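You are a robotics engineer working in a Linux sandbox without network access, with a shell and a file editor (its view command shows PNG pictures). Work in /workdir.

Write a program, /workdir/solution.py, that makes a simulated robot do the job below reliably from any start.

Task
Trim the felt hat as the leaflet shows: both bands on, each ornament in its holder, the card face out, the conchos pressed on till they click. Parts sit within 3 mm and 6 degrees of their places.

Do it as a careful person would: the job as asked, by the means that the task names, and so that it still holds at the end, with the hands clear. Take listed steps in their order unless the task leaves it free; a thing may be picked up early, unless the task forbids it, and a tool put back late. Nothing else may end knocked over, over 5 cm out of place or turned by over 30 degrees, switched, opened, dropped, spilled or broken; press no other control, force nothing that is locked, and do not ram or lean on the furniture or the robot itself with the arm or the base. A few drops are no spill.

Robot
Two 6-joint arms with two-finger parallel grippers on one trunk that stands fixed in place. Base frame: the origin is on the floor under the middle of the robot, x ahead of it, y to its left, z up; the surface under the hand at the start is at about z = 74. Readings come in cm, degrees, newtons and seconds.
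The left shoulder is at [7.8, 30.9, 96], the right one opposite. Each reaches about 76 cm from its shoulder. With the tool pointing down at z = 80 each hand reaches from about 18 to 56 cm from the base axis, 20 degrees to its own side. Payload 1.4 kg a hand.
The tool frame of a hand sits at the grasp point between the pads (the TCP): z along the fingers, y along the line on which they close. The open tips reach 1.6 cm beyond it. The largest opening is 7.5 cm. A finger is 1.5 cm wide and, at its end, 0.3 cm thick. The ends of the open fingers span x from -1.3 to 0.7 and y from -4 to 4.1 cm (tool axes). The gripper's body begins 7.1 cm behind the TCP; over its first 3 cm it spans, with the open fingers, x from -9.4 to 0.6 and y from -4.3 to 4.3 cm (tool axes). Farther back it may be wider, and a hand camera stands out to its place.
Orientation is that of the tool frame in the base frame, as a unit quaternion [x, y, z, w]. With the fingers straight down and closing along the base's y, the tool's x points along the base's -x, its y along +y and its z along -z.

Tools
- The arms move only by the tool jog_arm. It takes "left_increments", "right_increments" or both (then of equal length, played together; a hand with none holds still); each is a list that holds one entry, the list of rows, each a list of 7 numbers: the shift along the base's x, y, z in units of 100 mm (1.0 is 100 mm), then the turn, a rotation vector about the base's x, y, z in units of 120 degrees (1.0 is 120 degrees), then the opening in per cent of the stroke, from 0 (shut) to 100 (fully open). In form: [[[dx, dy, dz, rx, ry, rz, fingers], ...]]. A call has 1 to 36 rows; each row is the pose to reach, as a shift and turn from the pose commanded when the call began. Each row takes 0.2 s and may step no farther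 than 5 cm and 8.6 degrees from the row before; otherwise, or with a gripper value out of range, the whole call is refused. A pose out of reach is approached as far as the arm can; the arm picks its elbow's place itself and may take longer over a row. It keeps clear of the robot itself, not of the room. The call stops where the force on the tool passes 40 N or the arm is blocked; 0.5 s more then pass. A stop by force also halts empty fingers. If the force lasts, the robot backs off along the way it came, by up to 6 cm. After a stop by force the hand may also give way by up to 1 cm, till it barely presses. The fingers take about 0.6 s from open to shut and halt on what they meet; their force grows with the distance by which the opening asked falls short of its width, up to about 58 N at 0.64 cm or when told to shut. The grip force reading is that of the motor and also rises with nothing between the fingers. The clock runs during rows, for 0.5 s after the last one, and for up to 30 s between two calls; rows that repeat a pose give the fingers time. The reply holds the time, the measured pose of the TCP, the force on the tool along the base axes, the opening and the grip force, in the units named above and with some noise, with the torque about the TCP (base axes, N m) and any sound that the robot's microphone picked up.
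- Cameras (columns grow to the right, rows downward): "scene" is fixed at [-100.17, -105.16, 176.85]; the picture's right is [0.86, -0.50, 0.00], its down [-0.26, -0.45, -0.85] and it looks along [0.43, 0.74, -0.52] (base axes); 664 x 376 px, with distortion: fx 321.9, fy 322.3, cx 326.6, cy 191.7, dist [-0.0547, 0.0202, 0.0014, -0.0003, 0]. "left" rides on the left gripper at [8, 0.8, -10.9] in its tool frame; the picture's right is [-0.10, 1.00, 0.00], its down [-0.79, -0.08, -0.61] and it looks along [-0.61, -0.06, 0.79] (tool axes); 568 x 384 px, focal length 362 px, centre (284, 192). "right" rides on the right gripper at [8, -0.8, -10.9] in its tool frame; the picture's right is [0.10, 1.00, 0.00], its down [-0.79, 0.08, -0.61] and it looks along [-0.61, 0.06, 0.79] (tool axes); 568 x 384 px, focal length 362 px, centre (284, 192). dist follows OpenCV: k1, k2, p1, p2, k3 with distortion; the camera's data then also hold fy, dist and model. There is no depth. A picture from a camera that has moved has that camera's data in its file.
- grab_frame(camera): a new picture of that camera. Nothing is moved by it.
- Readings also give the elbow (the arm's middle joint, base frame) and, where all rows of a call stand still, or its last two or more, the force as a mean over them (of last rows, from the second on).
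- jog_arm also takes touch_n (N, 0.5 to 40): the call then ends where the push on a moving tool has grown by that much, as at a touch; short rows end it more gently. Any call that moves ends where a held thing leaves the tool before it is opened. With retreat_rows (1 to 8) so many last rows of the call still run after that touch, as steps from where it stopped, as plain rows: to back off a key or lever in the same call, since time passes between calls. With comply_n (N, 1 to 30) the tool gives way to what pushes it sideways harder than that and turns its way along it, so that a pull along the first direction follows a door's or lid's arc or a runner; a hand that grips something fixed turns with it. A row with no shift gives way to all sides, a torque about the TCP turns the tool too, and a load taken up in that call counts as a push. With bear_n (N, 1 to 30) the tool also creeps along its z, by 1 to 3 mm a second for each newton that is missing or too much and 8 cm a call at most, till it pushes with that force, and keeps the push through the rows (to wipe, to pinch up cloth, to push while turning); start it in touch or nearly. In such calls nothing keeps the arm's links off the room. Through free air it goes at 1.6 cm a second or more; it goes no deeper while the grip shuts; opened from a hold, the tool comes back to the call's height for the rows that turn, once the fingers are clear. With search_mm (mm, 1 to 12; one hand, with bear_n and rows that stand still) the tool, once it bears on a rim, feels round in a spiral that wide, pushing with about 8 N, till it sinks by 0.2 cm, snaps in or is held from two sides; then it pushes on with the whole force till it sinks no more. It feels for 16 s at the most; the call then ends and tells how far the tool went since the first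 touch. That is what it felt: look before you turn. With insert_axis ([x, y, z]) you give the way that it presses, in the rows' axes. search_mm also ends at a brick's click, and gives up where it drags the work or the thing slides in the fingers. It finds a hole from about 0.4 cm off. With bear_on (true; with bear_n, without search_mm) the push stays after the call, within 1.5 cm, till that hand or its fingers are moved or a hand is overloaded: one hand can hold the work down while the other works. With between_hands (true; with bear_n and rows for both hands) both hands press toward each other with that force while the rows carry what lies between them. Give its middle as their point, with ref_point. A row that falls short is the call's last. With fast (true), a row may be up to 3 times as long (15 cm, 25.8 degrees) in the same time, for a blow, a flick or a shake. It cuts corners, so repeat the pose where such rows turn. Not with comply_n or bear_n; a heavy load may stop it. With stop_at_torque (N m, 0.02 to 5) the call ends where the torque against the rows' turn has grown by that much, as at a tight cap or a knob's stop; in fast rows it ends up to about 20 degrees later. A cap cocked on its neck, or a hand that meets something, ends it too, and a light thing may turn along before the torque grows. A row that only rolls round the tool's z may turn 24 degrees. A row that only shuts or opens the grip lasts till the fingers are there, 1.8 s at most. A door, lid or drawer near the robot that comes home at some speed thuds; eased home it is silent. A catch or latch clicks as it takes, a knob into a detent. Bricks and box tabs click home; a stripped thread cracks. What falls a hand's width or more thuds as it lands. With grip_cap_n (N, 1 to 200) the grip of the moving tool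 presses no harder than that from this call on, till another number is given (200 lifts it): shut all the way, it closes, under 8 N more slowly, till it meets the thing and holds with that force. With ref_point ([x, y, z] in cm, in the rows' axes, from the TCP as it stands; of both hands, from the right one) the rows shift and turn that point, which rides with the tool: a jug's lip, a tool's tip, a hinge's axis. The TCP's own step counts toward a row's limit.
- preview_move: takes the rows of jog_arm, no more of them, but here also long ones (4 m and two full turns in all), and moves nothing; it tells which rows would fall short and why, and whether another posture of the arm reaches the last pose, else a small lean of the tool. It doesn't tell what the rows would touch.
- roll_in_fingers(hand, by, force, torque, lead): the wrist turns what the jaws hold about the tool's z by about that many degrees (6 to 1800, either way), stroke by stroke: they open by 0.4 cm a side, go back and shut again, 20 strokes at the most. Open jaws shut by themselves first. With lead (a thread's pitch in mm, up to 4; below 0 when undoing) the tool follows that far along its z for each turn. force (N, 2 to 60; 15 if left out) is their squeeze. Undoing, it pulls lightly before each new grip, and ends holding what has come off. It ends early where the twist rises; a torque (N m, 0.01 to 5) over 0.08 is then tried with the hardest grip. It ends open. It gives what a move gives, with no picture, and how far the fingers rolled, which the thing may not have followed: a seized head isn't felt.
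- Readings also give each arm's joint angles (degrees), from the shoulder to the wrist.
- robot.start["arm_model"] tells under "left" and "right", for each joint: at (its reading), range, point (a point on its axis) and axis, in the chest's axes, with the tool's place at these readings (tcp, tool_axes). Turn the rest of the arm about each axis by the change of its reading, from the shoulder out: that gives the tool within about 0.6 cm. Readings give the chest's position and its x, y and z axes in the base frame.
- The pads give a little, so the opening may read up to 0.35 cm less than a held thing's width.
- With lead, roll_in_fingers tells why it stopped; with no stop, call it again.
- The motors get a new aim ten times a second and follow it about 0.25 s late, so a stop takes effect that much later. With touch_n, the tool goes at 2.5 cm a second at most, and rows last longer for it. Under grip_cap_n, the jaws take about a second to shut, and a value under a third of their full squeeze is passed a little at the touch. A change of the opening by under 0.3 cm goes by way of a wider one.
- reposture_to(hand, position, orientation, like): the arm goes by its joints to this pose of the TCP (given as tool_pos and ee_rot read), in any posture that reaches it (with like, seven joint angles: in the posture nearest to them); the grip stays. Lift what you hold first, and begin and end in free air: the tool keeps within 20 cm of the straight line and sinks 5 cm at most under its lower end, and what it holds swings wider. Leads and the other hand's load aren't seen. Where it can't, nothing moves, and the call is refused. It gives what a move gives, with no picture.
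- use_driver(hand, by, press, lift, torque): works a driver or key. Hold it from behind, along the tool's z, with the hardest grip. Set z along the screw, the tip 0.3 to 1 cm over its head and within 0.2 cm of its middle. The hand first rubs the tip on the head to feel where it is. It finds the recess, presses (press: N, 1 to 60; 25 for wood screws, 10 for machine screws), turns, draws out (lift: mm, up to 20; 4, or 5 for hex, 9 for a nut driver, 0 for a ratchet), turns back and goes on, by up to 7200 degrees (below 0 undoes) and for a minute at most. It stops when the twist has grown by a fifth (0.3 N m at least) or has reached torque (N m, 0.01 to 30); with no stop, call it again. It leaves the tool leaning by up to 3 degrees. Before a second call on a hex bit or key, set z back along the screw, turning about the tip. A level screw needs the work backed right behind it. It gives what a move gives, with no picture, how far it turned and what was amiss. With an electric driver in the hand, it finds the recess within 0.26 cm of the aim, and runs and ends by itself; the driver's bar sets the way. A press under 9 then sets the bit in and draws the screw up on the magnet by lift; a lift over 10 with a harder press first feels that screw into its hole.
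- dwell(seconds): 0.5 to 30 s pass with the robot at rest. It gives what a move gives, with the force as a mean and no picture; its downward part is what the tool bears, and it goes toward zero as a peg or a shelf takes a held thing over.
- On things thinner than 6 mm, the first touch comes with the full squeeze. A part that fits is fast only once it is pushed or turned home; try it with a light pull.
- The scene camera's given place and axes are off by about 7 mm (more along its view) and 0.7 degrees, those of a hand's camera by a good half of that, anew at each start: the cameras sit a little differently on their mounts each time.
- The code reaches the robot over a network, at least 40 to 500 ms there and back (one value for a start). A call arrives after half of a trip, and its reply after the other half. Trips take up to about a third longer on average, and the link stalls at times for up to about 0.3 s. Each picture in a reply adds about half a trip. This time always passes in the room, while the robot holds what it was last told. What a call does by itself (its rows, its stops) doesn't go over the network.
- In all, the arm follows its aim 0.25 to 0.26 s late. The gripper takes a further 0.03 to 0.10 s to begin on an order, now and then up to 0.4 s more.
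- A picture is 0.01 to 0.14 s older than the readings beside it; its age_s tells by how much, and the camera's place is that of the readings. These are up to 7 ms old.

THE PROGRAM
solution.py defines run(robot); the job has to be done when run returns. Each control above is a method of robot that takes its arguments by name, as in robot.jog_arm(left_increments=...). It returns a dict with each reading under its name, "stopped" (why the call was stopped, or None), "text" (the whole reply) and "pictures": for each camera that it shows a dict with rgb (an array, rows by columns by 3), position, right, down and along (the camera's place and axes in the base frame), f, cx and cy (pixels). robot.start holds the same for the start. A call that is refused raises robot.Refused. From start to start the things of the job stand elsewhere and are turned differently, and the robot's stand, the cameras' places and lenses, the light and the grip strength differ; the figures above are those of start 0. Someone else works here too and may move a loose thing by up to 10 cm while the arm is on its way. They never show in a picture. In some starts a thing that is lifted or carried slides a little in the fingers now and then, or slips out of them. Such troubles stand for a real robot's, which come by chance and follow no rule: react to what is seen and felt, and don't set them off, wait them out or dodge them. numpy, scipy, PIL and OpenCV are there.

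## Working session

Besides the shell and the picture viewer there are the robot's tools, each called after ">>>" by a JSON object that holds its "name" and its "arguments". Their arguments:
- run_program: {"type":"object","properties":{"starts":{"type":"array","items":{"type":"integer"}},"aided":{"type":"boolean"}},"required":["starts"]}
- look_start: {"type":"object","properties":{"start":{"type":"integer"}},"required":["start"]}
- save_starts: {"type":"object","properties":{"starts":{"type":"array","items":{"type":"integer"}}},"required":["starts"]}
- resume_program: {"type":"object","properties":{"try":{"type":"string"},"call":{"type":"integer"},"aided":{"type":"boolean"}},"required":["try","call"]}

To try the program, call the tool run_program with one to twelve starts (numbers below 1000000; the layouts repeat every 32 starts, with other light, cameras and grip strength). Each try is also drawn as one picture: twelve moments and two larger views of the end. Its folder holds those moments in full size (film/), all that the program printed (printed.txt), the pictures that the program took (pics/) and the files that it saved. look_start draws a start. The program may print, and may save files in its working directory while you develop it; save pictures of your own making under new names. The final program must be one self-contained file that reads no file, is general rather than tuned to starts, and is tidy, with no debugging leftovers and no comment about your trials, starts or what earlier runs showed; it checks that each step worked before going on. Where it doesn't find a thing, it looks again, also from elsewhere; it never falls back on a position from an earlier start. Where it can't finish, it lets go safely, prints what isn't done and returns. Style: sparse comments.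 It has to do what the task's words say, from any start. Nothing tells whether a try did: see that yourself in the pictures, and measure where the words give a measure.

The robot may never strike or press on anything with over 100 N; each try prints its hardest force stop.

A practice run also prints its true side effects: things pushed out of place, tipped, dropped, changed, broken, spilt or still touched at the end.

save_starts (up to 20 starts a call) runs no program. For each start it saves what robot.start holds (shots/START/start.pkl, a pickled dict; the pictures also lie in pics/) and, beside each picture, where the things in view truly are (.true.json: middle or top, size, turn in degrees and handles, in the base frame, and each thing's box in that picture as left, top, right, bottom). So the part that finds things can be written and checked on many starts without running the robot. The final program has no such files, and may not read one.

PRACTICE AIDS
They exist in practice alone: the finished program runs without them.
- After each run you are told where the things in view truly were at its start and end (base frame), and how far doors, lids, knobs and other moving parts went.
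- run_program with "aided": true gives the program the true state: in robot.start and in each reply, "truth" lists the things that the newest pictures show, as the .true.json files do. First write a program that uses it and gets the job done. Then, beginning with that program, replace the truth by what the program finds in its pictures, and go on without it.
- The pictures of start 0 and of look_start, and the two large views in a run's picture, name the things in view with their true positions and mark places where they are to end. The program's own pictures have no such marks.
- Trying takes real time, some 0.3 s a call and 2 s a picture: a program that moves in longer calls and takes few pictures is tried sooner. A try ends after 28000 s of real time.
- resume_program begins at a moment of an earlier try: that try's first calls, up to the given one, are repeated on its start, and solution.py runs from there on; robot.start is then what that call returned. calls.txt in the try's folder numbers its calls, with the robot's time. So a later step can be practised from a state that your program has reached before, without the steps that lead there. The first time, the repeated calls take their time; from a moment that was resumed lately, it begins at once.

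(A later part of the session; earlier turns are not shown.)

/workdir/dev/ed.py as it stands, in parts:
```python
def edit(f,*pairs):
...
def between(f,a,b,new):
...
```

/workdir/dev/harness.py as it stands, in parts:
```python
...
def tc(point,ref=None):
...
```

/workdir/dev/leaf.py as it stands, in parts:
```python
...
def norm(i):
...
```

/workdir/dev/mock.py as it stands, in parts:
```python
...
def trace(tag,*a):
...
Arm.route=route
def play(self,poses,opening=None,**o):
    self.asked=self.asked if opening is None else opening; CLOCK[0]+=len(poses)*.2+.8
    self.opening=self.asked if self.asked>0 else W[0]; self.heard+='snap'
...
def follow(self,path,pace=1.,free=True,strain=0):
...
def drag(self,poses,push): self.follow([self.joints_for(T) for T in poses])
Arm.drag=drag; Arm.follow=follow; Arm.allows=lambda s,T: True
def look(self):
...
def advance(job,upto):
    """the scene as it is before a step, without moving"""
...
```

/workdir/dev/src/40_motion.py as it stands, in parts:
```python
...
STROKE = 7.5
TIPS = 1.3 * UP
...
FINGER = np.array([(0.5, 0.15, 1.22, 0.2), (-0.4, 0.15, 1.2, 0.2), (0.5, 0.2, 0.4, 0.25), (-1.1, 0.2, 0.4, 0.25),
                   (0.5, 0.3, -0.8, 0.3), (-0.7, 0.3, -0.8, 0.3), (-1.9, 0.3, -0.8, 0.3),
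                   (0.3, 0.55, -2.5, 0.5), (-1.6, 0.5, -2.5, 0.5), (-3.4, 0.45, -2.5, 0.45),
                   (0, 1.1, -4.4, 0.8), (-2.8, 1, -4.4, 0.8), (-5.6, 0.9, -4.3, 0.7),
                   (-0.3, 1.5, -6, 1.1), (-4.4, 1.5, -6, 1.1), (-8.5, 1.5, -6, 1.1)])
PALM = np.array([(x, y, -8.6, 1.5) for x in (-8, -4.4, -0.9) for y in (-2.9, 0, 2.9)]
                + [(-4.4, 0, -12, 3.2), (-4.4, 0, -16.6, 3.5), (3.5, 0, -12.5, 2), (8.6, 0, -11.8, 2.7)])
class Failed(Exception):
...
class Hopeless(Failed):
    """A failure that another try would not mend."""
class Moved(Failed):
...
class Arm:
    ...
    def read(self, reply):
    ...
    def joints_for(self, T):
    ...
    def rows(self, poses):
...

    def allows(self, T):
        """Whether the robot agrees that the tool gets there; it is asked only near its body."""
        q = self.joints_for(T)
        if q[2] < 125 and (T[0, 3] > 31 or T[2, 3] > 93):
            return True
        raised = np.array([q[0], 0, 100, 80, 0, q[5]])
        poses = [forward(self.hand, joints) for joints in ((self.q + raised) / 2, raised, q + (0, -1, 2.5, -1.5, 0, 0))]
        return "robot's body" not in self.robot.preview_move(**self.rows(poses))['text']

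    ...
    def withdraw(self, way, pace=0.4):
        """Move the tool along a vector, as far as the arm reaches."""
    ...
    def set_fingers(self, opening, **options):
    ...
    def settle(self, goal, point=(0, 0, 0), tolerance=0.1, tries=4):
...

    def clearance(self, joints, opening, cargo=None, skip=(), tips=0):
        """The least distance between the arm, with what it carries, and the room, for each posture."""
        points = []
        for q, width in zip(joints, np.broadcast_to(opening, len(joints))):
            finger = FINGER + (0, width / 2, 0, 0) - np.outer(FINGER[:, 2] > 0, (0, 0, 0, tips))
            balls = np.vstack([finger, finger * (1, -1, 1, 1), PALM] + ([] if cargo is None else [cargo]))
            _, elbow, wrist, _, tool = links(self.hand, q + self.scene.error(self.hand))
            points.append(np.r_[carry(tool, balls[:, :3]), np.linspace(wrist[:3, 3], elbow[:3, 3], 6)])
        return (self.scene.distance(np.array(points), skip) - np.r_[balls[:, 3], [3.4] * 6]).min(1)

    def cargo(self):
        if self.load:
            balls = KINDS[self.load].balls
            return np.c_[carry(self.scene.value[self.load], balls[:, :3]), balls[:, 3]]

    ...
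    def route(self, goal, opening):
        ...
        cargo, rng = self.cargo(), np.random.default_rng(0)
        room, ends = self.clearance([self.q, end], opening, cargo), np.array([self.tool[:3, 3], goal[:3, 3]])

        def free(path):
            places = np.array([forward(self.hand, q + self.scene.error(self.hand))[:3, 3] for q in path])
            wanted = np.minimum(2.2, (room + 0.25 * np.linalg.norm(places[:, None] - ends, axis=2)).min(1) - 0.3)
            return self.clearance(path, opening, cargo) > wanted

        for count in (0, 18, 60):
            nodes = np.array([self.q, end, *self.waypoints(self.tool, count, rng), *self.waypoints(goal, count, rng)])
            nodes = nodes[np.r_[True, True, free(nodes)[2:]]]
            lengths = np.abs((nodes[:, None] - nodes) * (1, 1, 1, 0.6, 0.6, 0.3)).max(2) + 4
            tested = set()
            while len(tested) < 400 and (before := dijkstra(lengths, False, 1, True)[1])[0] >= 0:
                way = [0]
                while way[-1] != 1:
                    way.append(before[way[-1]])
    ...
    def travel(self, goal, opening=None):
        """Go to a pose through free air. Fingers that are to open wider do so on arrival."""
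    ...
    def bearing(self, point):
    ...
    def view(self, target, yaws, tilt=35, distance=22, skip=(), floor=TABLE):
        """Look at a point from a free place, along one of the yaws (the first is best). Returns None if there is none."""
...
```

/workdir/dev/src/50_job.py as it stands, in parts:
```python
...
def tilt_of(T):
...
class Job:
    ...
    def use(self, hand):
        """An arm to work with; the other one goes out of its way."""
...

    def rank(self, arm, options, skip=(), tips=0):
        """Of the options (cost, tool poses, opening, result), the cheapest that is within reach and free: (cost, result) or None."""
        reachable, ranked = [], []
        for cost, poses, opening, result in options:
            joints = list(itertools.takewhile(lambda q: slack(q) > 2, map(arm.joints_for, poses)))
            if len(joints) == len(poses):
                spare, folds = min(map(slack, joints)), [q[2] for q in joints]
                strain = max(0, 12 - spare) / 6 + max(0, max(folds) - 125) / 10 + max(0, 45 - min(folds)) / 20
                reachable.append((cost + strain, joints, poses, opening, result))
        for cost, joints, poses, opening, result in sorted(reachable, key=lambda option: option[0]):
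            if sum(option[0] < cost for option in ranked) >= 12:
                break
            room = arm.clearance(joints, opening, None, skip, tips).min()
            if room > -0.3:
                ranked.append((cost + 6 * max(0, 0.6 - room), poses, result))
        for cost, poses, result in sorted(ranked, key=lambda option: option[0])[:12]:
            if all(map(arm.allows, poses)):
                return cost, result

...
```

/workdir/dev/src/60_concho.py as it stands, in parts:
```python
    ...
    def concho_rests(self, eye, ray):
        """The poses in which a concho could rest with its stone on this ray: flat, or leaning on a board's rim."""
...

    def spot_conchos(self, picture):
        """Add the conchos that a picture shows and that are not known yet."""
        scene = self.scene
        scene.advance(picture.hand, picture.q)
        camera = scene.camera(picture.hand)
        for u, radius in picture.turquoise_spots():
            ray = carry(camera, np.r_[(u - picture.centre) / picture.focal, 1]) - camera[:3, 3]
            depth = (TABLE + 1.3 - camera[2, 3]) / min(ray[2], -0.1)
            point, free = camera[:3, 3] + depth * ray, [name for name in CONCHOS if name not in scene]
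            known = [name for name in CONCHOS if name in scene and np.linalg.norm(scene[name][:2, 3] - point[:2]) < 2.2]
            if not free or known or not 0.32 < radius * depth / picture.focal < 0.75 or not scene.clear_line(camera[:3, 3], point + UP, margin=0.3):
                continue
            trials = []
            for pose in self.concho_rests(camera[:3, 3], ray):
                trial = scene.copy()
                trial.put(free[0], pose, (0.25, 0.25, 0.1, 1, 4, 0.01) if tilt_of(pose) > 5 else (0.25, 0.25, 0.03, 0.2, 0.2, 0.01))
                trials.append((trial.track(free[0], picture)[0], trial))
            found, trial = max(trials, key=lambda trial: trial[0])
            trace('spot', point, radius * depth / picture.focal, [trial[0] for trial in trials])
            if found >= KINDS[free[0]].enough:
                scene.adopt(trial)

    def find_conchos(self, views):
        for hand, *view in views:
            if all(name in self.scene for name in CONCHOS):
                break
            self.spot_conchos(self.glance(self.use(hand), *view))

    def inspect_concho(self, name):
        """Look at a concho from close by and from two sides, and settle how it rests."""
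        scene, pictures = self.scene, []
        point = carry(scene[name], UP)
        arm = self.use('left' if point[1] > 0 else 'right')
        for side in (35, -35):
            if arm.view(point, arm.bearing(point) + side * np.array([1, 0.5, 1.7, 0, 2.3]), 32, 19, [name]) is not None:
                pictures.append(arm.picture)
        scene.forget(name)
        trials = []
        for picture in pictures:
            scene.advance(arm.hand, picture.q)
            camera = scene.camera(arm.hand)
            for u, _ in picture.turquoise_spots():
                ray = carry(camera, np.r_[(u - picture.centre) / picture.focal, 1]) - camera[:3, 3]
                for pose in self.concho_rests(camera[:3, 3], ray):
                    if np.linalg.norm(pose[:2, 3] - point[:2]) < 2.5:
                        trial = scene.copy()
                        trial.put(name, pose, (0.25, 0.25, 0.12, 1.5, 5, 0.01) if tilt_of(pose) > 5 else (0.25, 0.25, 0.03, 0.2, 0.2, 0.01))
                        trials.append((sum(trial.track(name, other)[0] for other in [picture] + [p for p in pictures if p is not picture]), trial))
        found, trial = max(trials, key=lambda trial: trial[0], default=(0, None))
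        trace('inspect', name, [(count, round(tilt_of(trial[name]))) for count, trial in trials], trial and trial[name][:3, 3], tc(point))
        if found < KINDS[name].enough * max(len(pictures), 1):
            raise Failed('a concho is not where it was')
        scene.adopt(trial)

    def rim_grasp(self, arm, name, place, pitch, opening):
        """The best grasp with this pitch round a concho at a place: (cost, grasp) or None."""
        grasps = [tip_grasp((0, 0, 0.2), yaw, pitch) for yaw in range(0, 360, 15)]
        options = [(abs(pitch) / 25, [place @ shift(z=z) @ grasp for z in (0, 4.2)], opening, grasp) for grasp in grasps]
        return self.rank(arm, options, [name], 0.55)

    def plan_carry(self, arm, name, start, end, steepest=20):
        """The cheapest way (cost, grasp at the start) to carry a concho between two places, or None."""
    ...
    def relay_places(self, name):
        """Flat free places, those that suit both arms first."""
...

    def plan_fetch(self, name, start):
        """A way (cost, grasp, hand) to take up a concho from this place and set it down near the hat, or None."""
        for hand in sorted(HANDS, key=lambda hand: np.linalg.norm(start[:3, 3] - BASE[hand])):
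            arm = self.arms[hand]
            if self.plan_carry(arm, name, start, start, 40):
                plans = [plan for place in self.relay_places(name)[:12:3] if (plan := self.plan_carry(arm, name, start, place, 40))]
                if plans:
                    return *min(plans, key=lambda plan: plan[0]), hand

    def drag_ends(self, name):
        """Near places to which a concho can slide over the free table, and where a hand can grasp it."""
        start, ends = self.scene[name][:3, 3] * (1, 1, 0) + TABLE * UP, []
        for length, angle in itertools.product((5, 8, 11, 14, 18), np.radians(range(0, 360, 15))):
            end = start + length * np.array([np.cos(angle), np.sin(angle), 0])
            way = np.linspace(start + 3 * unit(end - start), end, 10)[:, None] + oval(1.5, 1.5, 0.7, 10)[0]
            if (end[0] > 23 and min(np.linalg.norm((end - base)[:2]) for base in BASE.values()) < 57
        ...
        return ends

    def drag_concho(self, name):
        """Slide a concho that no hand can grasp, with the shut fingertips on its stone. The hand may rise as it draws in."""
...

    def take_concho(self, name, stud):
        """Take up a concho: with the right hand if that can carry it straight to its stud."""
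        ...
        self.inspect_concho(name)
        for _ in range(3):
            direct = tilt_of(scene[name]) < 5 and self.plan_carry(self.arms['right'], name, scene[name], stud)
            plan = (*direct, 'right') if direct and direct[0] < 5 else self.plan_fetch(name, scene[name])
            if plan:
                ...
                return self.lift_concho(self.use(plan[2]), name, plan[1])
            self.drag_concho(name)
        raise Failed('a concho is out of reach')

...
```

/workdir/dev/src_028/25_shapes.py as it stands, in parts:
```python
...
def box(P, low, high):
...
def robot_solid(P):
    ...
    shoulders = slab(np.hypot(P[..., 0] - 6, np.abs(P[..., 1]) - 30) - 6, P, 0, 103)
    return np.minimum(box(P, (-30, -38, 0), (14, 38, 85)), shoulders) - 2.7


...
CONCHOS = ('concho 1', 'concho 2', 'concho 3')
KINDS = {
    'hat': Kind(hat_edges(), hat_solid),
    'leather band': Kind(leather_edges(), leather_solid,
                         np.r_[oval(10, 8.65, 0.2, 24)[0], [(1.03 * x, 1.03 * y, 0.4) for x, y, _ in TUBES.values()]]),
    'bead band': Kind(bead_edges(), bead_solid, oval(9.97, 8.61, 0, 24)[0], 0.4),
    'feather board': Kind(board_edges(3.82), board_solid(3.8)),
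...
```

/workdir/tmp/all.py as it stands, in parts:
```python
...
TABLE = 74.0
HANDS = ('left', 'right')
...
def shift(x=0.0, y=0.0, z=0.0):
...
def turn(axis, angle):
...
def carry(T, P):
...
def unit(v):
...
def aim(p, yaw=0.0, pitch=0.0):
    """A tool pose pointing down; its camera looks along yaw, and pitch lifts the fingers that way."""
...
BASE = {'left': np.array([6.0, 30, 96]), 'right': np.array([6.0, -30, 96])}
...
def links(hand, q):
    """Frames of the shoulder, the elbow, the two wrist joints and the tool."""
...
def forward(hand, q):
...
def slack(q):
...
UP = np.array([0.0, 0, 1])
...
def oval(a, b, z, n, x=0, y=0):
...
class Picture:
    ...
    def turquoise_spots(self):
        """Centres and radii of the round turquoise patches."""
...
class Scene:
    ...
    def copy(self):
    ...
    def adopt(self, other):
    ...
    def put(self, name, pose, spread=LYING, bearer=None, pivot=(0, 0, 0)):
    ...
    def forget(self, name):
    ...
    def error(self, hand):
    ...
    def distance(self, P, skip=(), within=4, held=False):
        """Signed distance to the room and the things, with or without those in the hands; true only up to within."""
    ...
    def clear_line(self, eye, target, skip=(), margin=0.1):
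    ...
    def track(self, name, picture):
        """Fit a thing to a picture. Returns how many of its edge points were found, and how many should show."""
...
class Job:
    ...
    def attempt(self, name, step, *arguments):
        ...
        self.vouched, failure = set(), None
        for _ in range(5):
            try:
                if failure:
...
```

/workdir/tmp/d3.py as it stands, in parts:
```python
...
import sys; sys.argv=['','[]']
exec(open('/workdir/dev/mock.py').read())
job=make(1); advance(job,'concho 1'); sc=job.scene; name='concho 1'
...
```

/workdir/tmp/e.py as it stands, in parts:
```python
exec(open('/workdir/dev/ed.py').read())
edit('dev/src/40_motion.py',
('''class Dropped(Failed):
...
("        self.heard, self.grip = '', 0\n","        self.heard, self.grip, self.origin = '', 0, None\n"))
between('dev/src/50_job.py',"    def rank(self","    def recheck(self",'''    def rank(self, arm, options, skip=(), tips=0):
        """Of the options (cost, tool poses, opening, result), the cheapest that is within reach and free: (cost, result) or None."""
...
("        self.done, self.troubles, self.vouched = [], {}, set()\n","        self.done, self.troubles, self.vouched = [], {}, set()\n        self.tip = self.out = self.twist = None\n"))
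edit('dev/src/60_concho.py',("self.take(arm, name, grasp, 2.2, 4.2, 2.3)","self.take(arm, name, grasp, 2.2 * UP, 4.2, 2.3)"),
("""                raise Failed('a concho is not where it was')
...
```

```bash
cd /workdir; python3 - <<'E'
exec(open('dev/ed.py').read())
edit('dev/src/25_shapes.py',("box(P, (-30, -38, 0), (14, 38, 85)), shoulders) - 2.7","box(P, (-30, -38, 79.5), (14, 38, 85)), shoulders) - 2.6"))
between('dev/src/40_motion.py',"    def allows(","    def play(",'''    def allows(self, T, opening=STROKE):
        """Whether the robot agrees that the tool gets there; it is asked only near its body, and judges by the present opening."""
        q = self.joints_for(T)
        if q[2] < 125 and (T[0, 3] > 31 or T[2, 3] > 93):
            return True
        if self.asked > opening + 0.2:
            self.set_fingers(opening)
        raised = np.array([0.6 * q[0], 0, 100, 80, 0, q[5]])
        poses = [forward(self.hand, joints) for joints in ((self.q + raised) / 2, raised, (raised + 4 * q) / 5, q + (0, -1, 2, -1, 0, 0))]
        return "robot's body" not in self.robot.preview_move(**self.rows(poses))['text']

''')
between('dev/src/40_motion.py',"    def clearance(","    def cargo(",'''    def clearance(self, joints, opening, cargo=None, skip=(), low=0):
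        """The least distance between the arm, with what it carries, and the room, for each posture.

        Fingertips that are meant to come down near a surface count as so much higher (low).
        """
        points = []
        for q, width in zip(joints, np.broadcast_to(opening, len(joints))):
            finger = FINGER + (0, width / 2, 0, 0)
            balls = np.vstack([finger, finger * (1, -1, 1, 1), PALM] + ([] if cargo is None else [cargo]))
            _, elbow, wrist, _, tool = links(self.hand, q + self.scene.error(self.hand))
            points.append(np.r_[carry(tool, balls[:, :3]) + np.outer(balls[:, 2] > 0, low * UP), np.linspace(wrist[:3, 3], elbow[:3, 3], 6)])
        return (self.scene.distance(np.array(points), skip) - np.r_[balls[:, 3], [3.4] * 6]).min(1)

''')
edit('dev/src/40_motion.py',("for count in (0, 18, 60):","for count in (0, 18, 60, 150):"))
edit('dev/src/50_job.py',("def rank(self, arm, options, skip=(), tips=0):","def rank(self, arm, options, skip=(), low=0):"),("None, skip, tips).min()","None, skip, low).min()"),
("(cost + 6 * max(0, 0.6 - room), poses, result))","(cost + 6 * max(0, 0.6 - room), poses, np.max(opening), result))"),
("for cost, poses, result in sorted(ranked","for cost, poses, opening, result in sorted(ranked"),("all(map(arm.allows, poses))","all(arm.allows(T, opening) for T in poses)"))
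between('dev/src/60_concho.py',"    def inspect_concho(","    def rim_grasp(",'''    def inspect_concho(self, name, again=True):
        """Look at a concho from close by and from two sides, and settle how it rests. It may have been shifted."""
        scene, pictures, trials = self.scene, [], []
        point = carry(scene[name], UP)
        arm = self.use('left' if point[1] > 0 else 'right')
        for side in (35, -35):
            if arm.view(point, arm.bearing(point) + side * np.array([1, 0.5, 1.7, 0, 2.3, 3]), 32, 19, [name]) is not None:
                pictures.append(arm.picture)
        scene.forget(name)
        for picture in pictures:
            for pose in self.concho_sightings(picture):
                if np.linalg.norm(pose[:2, 3] - point[:2]) < 14:
                    trial = scene.copy()
                    trial.put(name, pose, (0.25, 0.25, 0.12, 1.5, 5, 0.01) if tilt_of(pose) > 5 else (0.25, 0.25, 0.03, 0.2, 0.2, 0.01))
                    trials.append((sum(trial.track(name, other)[0] for other in [picture] + [p for p in pictures if p is not picture]), trial))
        found, trial = max(trials, key=lambda trial: trial[0], default=(0, None))
        trace('inspect', name, [(count, round(tilt_of(trial[name]))) for count, trial in trials], trial and trial[name][:3, 3], tc(point))
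        if found < KINDS[name].enough:
            raise Failed('a concho is not where it was')
        scene.adopt(trial)
        if again and np.linalg.norm(scene[name][:2, 3] - point[:2]) > 3:
            self.inspect_concho(name, False)

''')
between('dev/src/60_concho.py',"    def spot_conchos(","    def find_conchos(",'''    def concho_sightings(self, picture):
        """The poses in which a picture may show a concho that is not known yet."""
        scene = self.scene
        scene.advance(picture.hand, picture.q)
        camera = scene.camera(picture.hand)
        for u, radius in picture.turquoise_spots():
            ray = carry(camera, np.r_[(u - picture.centre) / picture.focal, 1]) - camera[:3, 3]
            depth = (TABLE + 1.3 - camera[2, 3]) / min(ray[2], -0.1)
            point = camera[:3, 3] + depth * ray
            if 0.3 < radius * depth / picture.focal < 0.75 and scene.clear_line(camera[:3, 3], point + UP):
                yield from (pose for pose in self.concho_rests(camera[:3, 3], ray)
                            if all(np.linalg.norm((scene[name] - pose)[:2, 3]) > 2.2 for name in CONCHOS if name in scene))

    def spot_conchos(self, picture):
        scene = self.scene
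        for pose in self.concho_sightings(picture):
            for name in [name for name in CONCHOS if name not in scene][:1]:
                trial = scene.copy()
                trial.put(name, pose, (0.25, 0.25, 0.1, 1, 4, 0.01) if tilt_of(pose) > 5 else (0.25, 0.25, 0.03, 0.2, 0.2, 0.01))
                found = trial.track(name, picture)[0]
                trace('spot', pose[:3, 3], tilt_of(pose), found)
                if found >= KINDS[name].enough:
                    scene.adopt(trial)

''')
between('dev/src/60_concho.py',"    def drag_ends(","    def take_concho(",'''    def push_ways(self, name):
        """Straight ways over the free table, each with how far it ends from a place where a concho can be grasped."""
        start, ways = self.scene[name][:3, 3] * (1, 1, 0) + TABLE * UP, []
        for length, angle in itertools.product((3.5, 5.5, 8, 11, 14), np.radians(range(0, 360, 15))):
            way = length * np.array([np.cos(angle), np.sin(angle), 0])
            if self.scene.distance(np.linspace(start + 2 * unit(way), start + way, 10)[:, None] + oval(1.5, 1.5, 0.7, 10)[0], [name]).min() > 0.3:
                ways.append(way)
        ends = (start + way for way in ways)
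        near = (end for end in ends if end[0] > 20.5 and min(np.linalg.norm((end - base)[:2]) for base in BASE.values()) < 61)
        good = list(itertools.islice((end for end in near if self.plan_fetch(name, shift(*end), 4)), 8))
        return [(min(np.linalg.norm(start + way - end) for end in good), way) for way in ways if good]

    def push_concho(self, name):
        """Push a concho that no hand can grasp along the table, with the flat of the shut fingers. They may rise as they go."""
        scene, plans = self.scene, []

        def stroke(way, side, pitch, leans, count):
            """Tool poses from just behind the concho to the way's end, with the concho's place as their origin."""
            for part in np.linspace(0, 1, count):
                lean = np.interp(part, (0, 1), leans)
                R = turn('z', np.degrees(np.arctan2(way[1], way[0]))) @ turn('y', lean) @ aim((0, 0, 0), side, pitch)
                behind = 1.45 + 0.5 * np.tan(np.radians(max(lean, 0))) + 0.7 * (1 - part)
                yield shift(*part * way - behind * unit(way) + 0.25 * UP) @ R @ shift(-0.05, 0, -1.42)

        def there(T, height=0):
            return shift(*scene[name][:2, 3], TABLE + height) @ T

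        ways = [(left, way) for left, way in self.push_ways(name) if left < 5]
        for hand, arm in self.arms.items():
            options = []
            for (left, way), side, pitch, lean in itertools.product(ways, (90, -90), (0, 15, -15), (-25, 0, 15, 26, 35, 42, 48, 54, 59)):
                if slack(arm.joints_for(there(next(stroke(way, side, pitch, (lean, lean), 1))))) > 2:
                    for leans in ((lean, lean), (lean, 0.75 * lean), (lean, 0.45 * lean)):
                        poses = list(stroke(way, side, pitch, leans, 3))
                        cost = left + np.linalg.norm(way) / 8 + abs(lean) / 40 + abs(pitch) / 15
                        options.append((cost, [there(poses[0], 2), *map(there, poses)], 0, (way, side, pitch, leans)))
            if plan := self.rank(arm, options, [name], 0.6):
                plans.append((*plan, hand))
        if not plans:
            raise Hopeless('a concho is out of reach')
        cost, plan, hand = min(plans, key=lambda plan: plan[0])
        trace('plan drag', name, hand, [cost], plan[0], plan[3][0], plan[1:])
        arm, poses = self.use(hand), list(stroke(*plan, 8))
        arm.travel(there(poses[0], 2), 0)
        for height in (2, 1.2, 0):
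            arm.settle(there(poses[0], height), TIPS, 0.15, 3)
            seen = arm.look()
            trace('over', name, seen, scene[name][:3, 3], carry(arm.tool, 1.42 * UP), tc(scene[name][:3, 3]))
            if seen[name][1] > 15 and not seen[name][0] and height == 2:
                raise Moved(name)
        path = [arm.joints_for(there(T)) for T in poses]
        arm.follow(list(itertools.takewhile(lambda q: slack(q) > 0, path)), 0.2)
        scene.put(name, shift(*scene[name][:2, 3] + plan[0][:2], TABLE))
        arm.withdraw(3 * UP - 0.5 * unit(plan[0]))
        self.inspect_concho(name)

''')
edit('dev/src/60_concho.py',("self.drag_concho(name)","self.push_concho(name)"),("for _ in range(3):\n            direct","for _ in range(5):\n            direct"),
("direct[0] < 5 else self.plan_fetch(name, scene[name])","direct[0] < 4 else self.plan_fetch(name, scene[name], 8)"))
between('dev/src/60_concho.py',"    def plan_fetch(","    def push_ways(",'''    def plan_fetch(self, name, start, dearest):
        """A way (cost, grasp, hand) to take up a concho from this place and set it down near the hat, or None."""
        for hand in sorted(HANDS, key=lambda hand: np.linalg.norm(start[:3, 3] - BASE[hand])):
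            arm = self.arms[hand]
            if (lift := self.plan_carry(arm, name, start, start, 40)) and lift[0] < 2 * dearest:
                plans = [plan for place in self.relay_places(name)[:12:3] if (plan := self.plan_carry(arm, name, start, place, 40))]
                if plans:
                    return *min(plans, key=lambda plan: plan[0]), hand

''')
edit('dev/mock.py',("Arm.allows=lambda s,T: True","Arm.allows=lambda s,T,o=0: True"))
E
export OMP_NUM_THREADS=1; time (timeout 560 python3 dev/mock.py '9,10,2,16' > tmp/o1 & timeout 560 python3 dev/mock.py '25,21,1' > tmp/o2; wait); cat tmp/o1 tmp/o2 | sed 's/, star.*//'
```

```text
9 clock 863 cpu 54 | leat r 1.4, bead r 0.8, card 3.7(y-0 t15 z5.2 tw0 sp0), c1 l 0.0 t0, relay 0.9, c2 l 0.0 t0, relay 0.0, DRAG c3 r 8.1 [ 2. -2.] t42(90, -15, (42, 18.900000000000002)), c3 r 1.8 t20
10 clock 847 cpu 27 | leat r 1.1, bead r 0.8, card 3.8(y-0 t10 z5.2 tw0 sp0), c1 l 0.0 t0, relay 1.4, c2 l 0.0 t0, relay 0.0, c3 r 3.9 t20
2 clock 895 cpu 41 | leat r 0.5, bead r 0.8, card 3.1(y-0 t30 z5.2 tw0 sp0), c1 l 0.0 t0, relay 0.8, c2 l 6.9 t20, relay 0.0, FAILED concho 2: there is no free way, relay 0.0, c3 l 0.0 t0, relay 0.0
16 clock 892 cpu 40 | leat l 0.8, bead r 0.8, card 3.5(y-0 t20 z5.2 tw0 sp0), c1 l 0.0 t0, relay 3.0, c2 l 1.6 t20, relay 2.7, c3 l 0.0 t0, relay 1.7
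25 clock 841 cpu 25 | leat r 0.8, bead r 0.8, card 3.6(y-0 t20 z5.2 tw0 sp0), c1 r 0.8 t10, DRAG c2 l 1.7 [-6.  0.] t42(-90, 0, (42, 31.5)), c2 l 4.3 t38, relay 0.0, c3 r 0.0 t0
21 clock 953 cpu 22 | stroke r -90 [45. -8.], leat l 0.8, bead r 0.8, card 2.9, c1 l 0.0 t0, relay 0.8, c2 l 8.2 t38, relay 0.0, c3 l 2.2 t20, relay 0.0
1 clock 896 cpu 50 | leat l 0.9, bead r 0.8, card 2.9, FAILED concho 1: a concho is out of reach, DRAG c2 l 10.2 [-11.   0.] t54(90, 15, (54, 24.3)), c2 l 5.9 t38, relay 0.0, DRAG c3 l 2.2 [-8.  2.] t42(-90, 0, (42, 18.900000000000002)), c3 l 3.0 t38, relay 0.6
real	2m44.813s
user	4m21.269s
sys	0m0.379s
```

```bash
cd /workdir; ls; wc -l dev/src/*.py; cat dev/build.sh
```

```text
__pycache__
dev
pics
runs
sheet.py
shots
solution.py
start0
tmp
   123 dev/src/10_geom.py
   189 dev/src/20_models.py
   106 dev/src/25_shapes.py
    92 dev/src/30_vision.py
   271 dev/src/35_scene.py
    71 dev/src/37_tip.py
   314 dev/src/40_motion.py
   358 dev/src/50_job.py
   218 dev/src/55_ornament.py
   274 dev/src/60_concho.py
    71 dev/src/80_run.py
  2087 total
#!/bin/bash
# build.sh NAME: dev build with harness + dev/NAME.py ; build.sh final: clean build
cd /workdir
if [ "$1" = final ]; then cat dev/src/[0-9]*.py | grep -v '^ *trace(' > solution.py; else cat dev/src/[0-9]*.py dev/harness.py dev/$1.py > solution.py; fi
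python3 -m py_compile solution.py && wc -l solution.py
```

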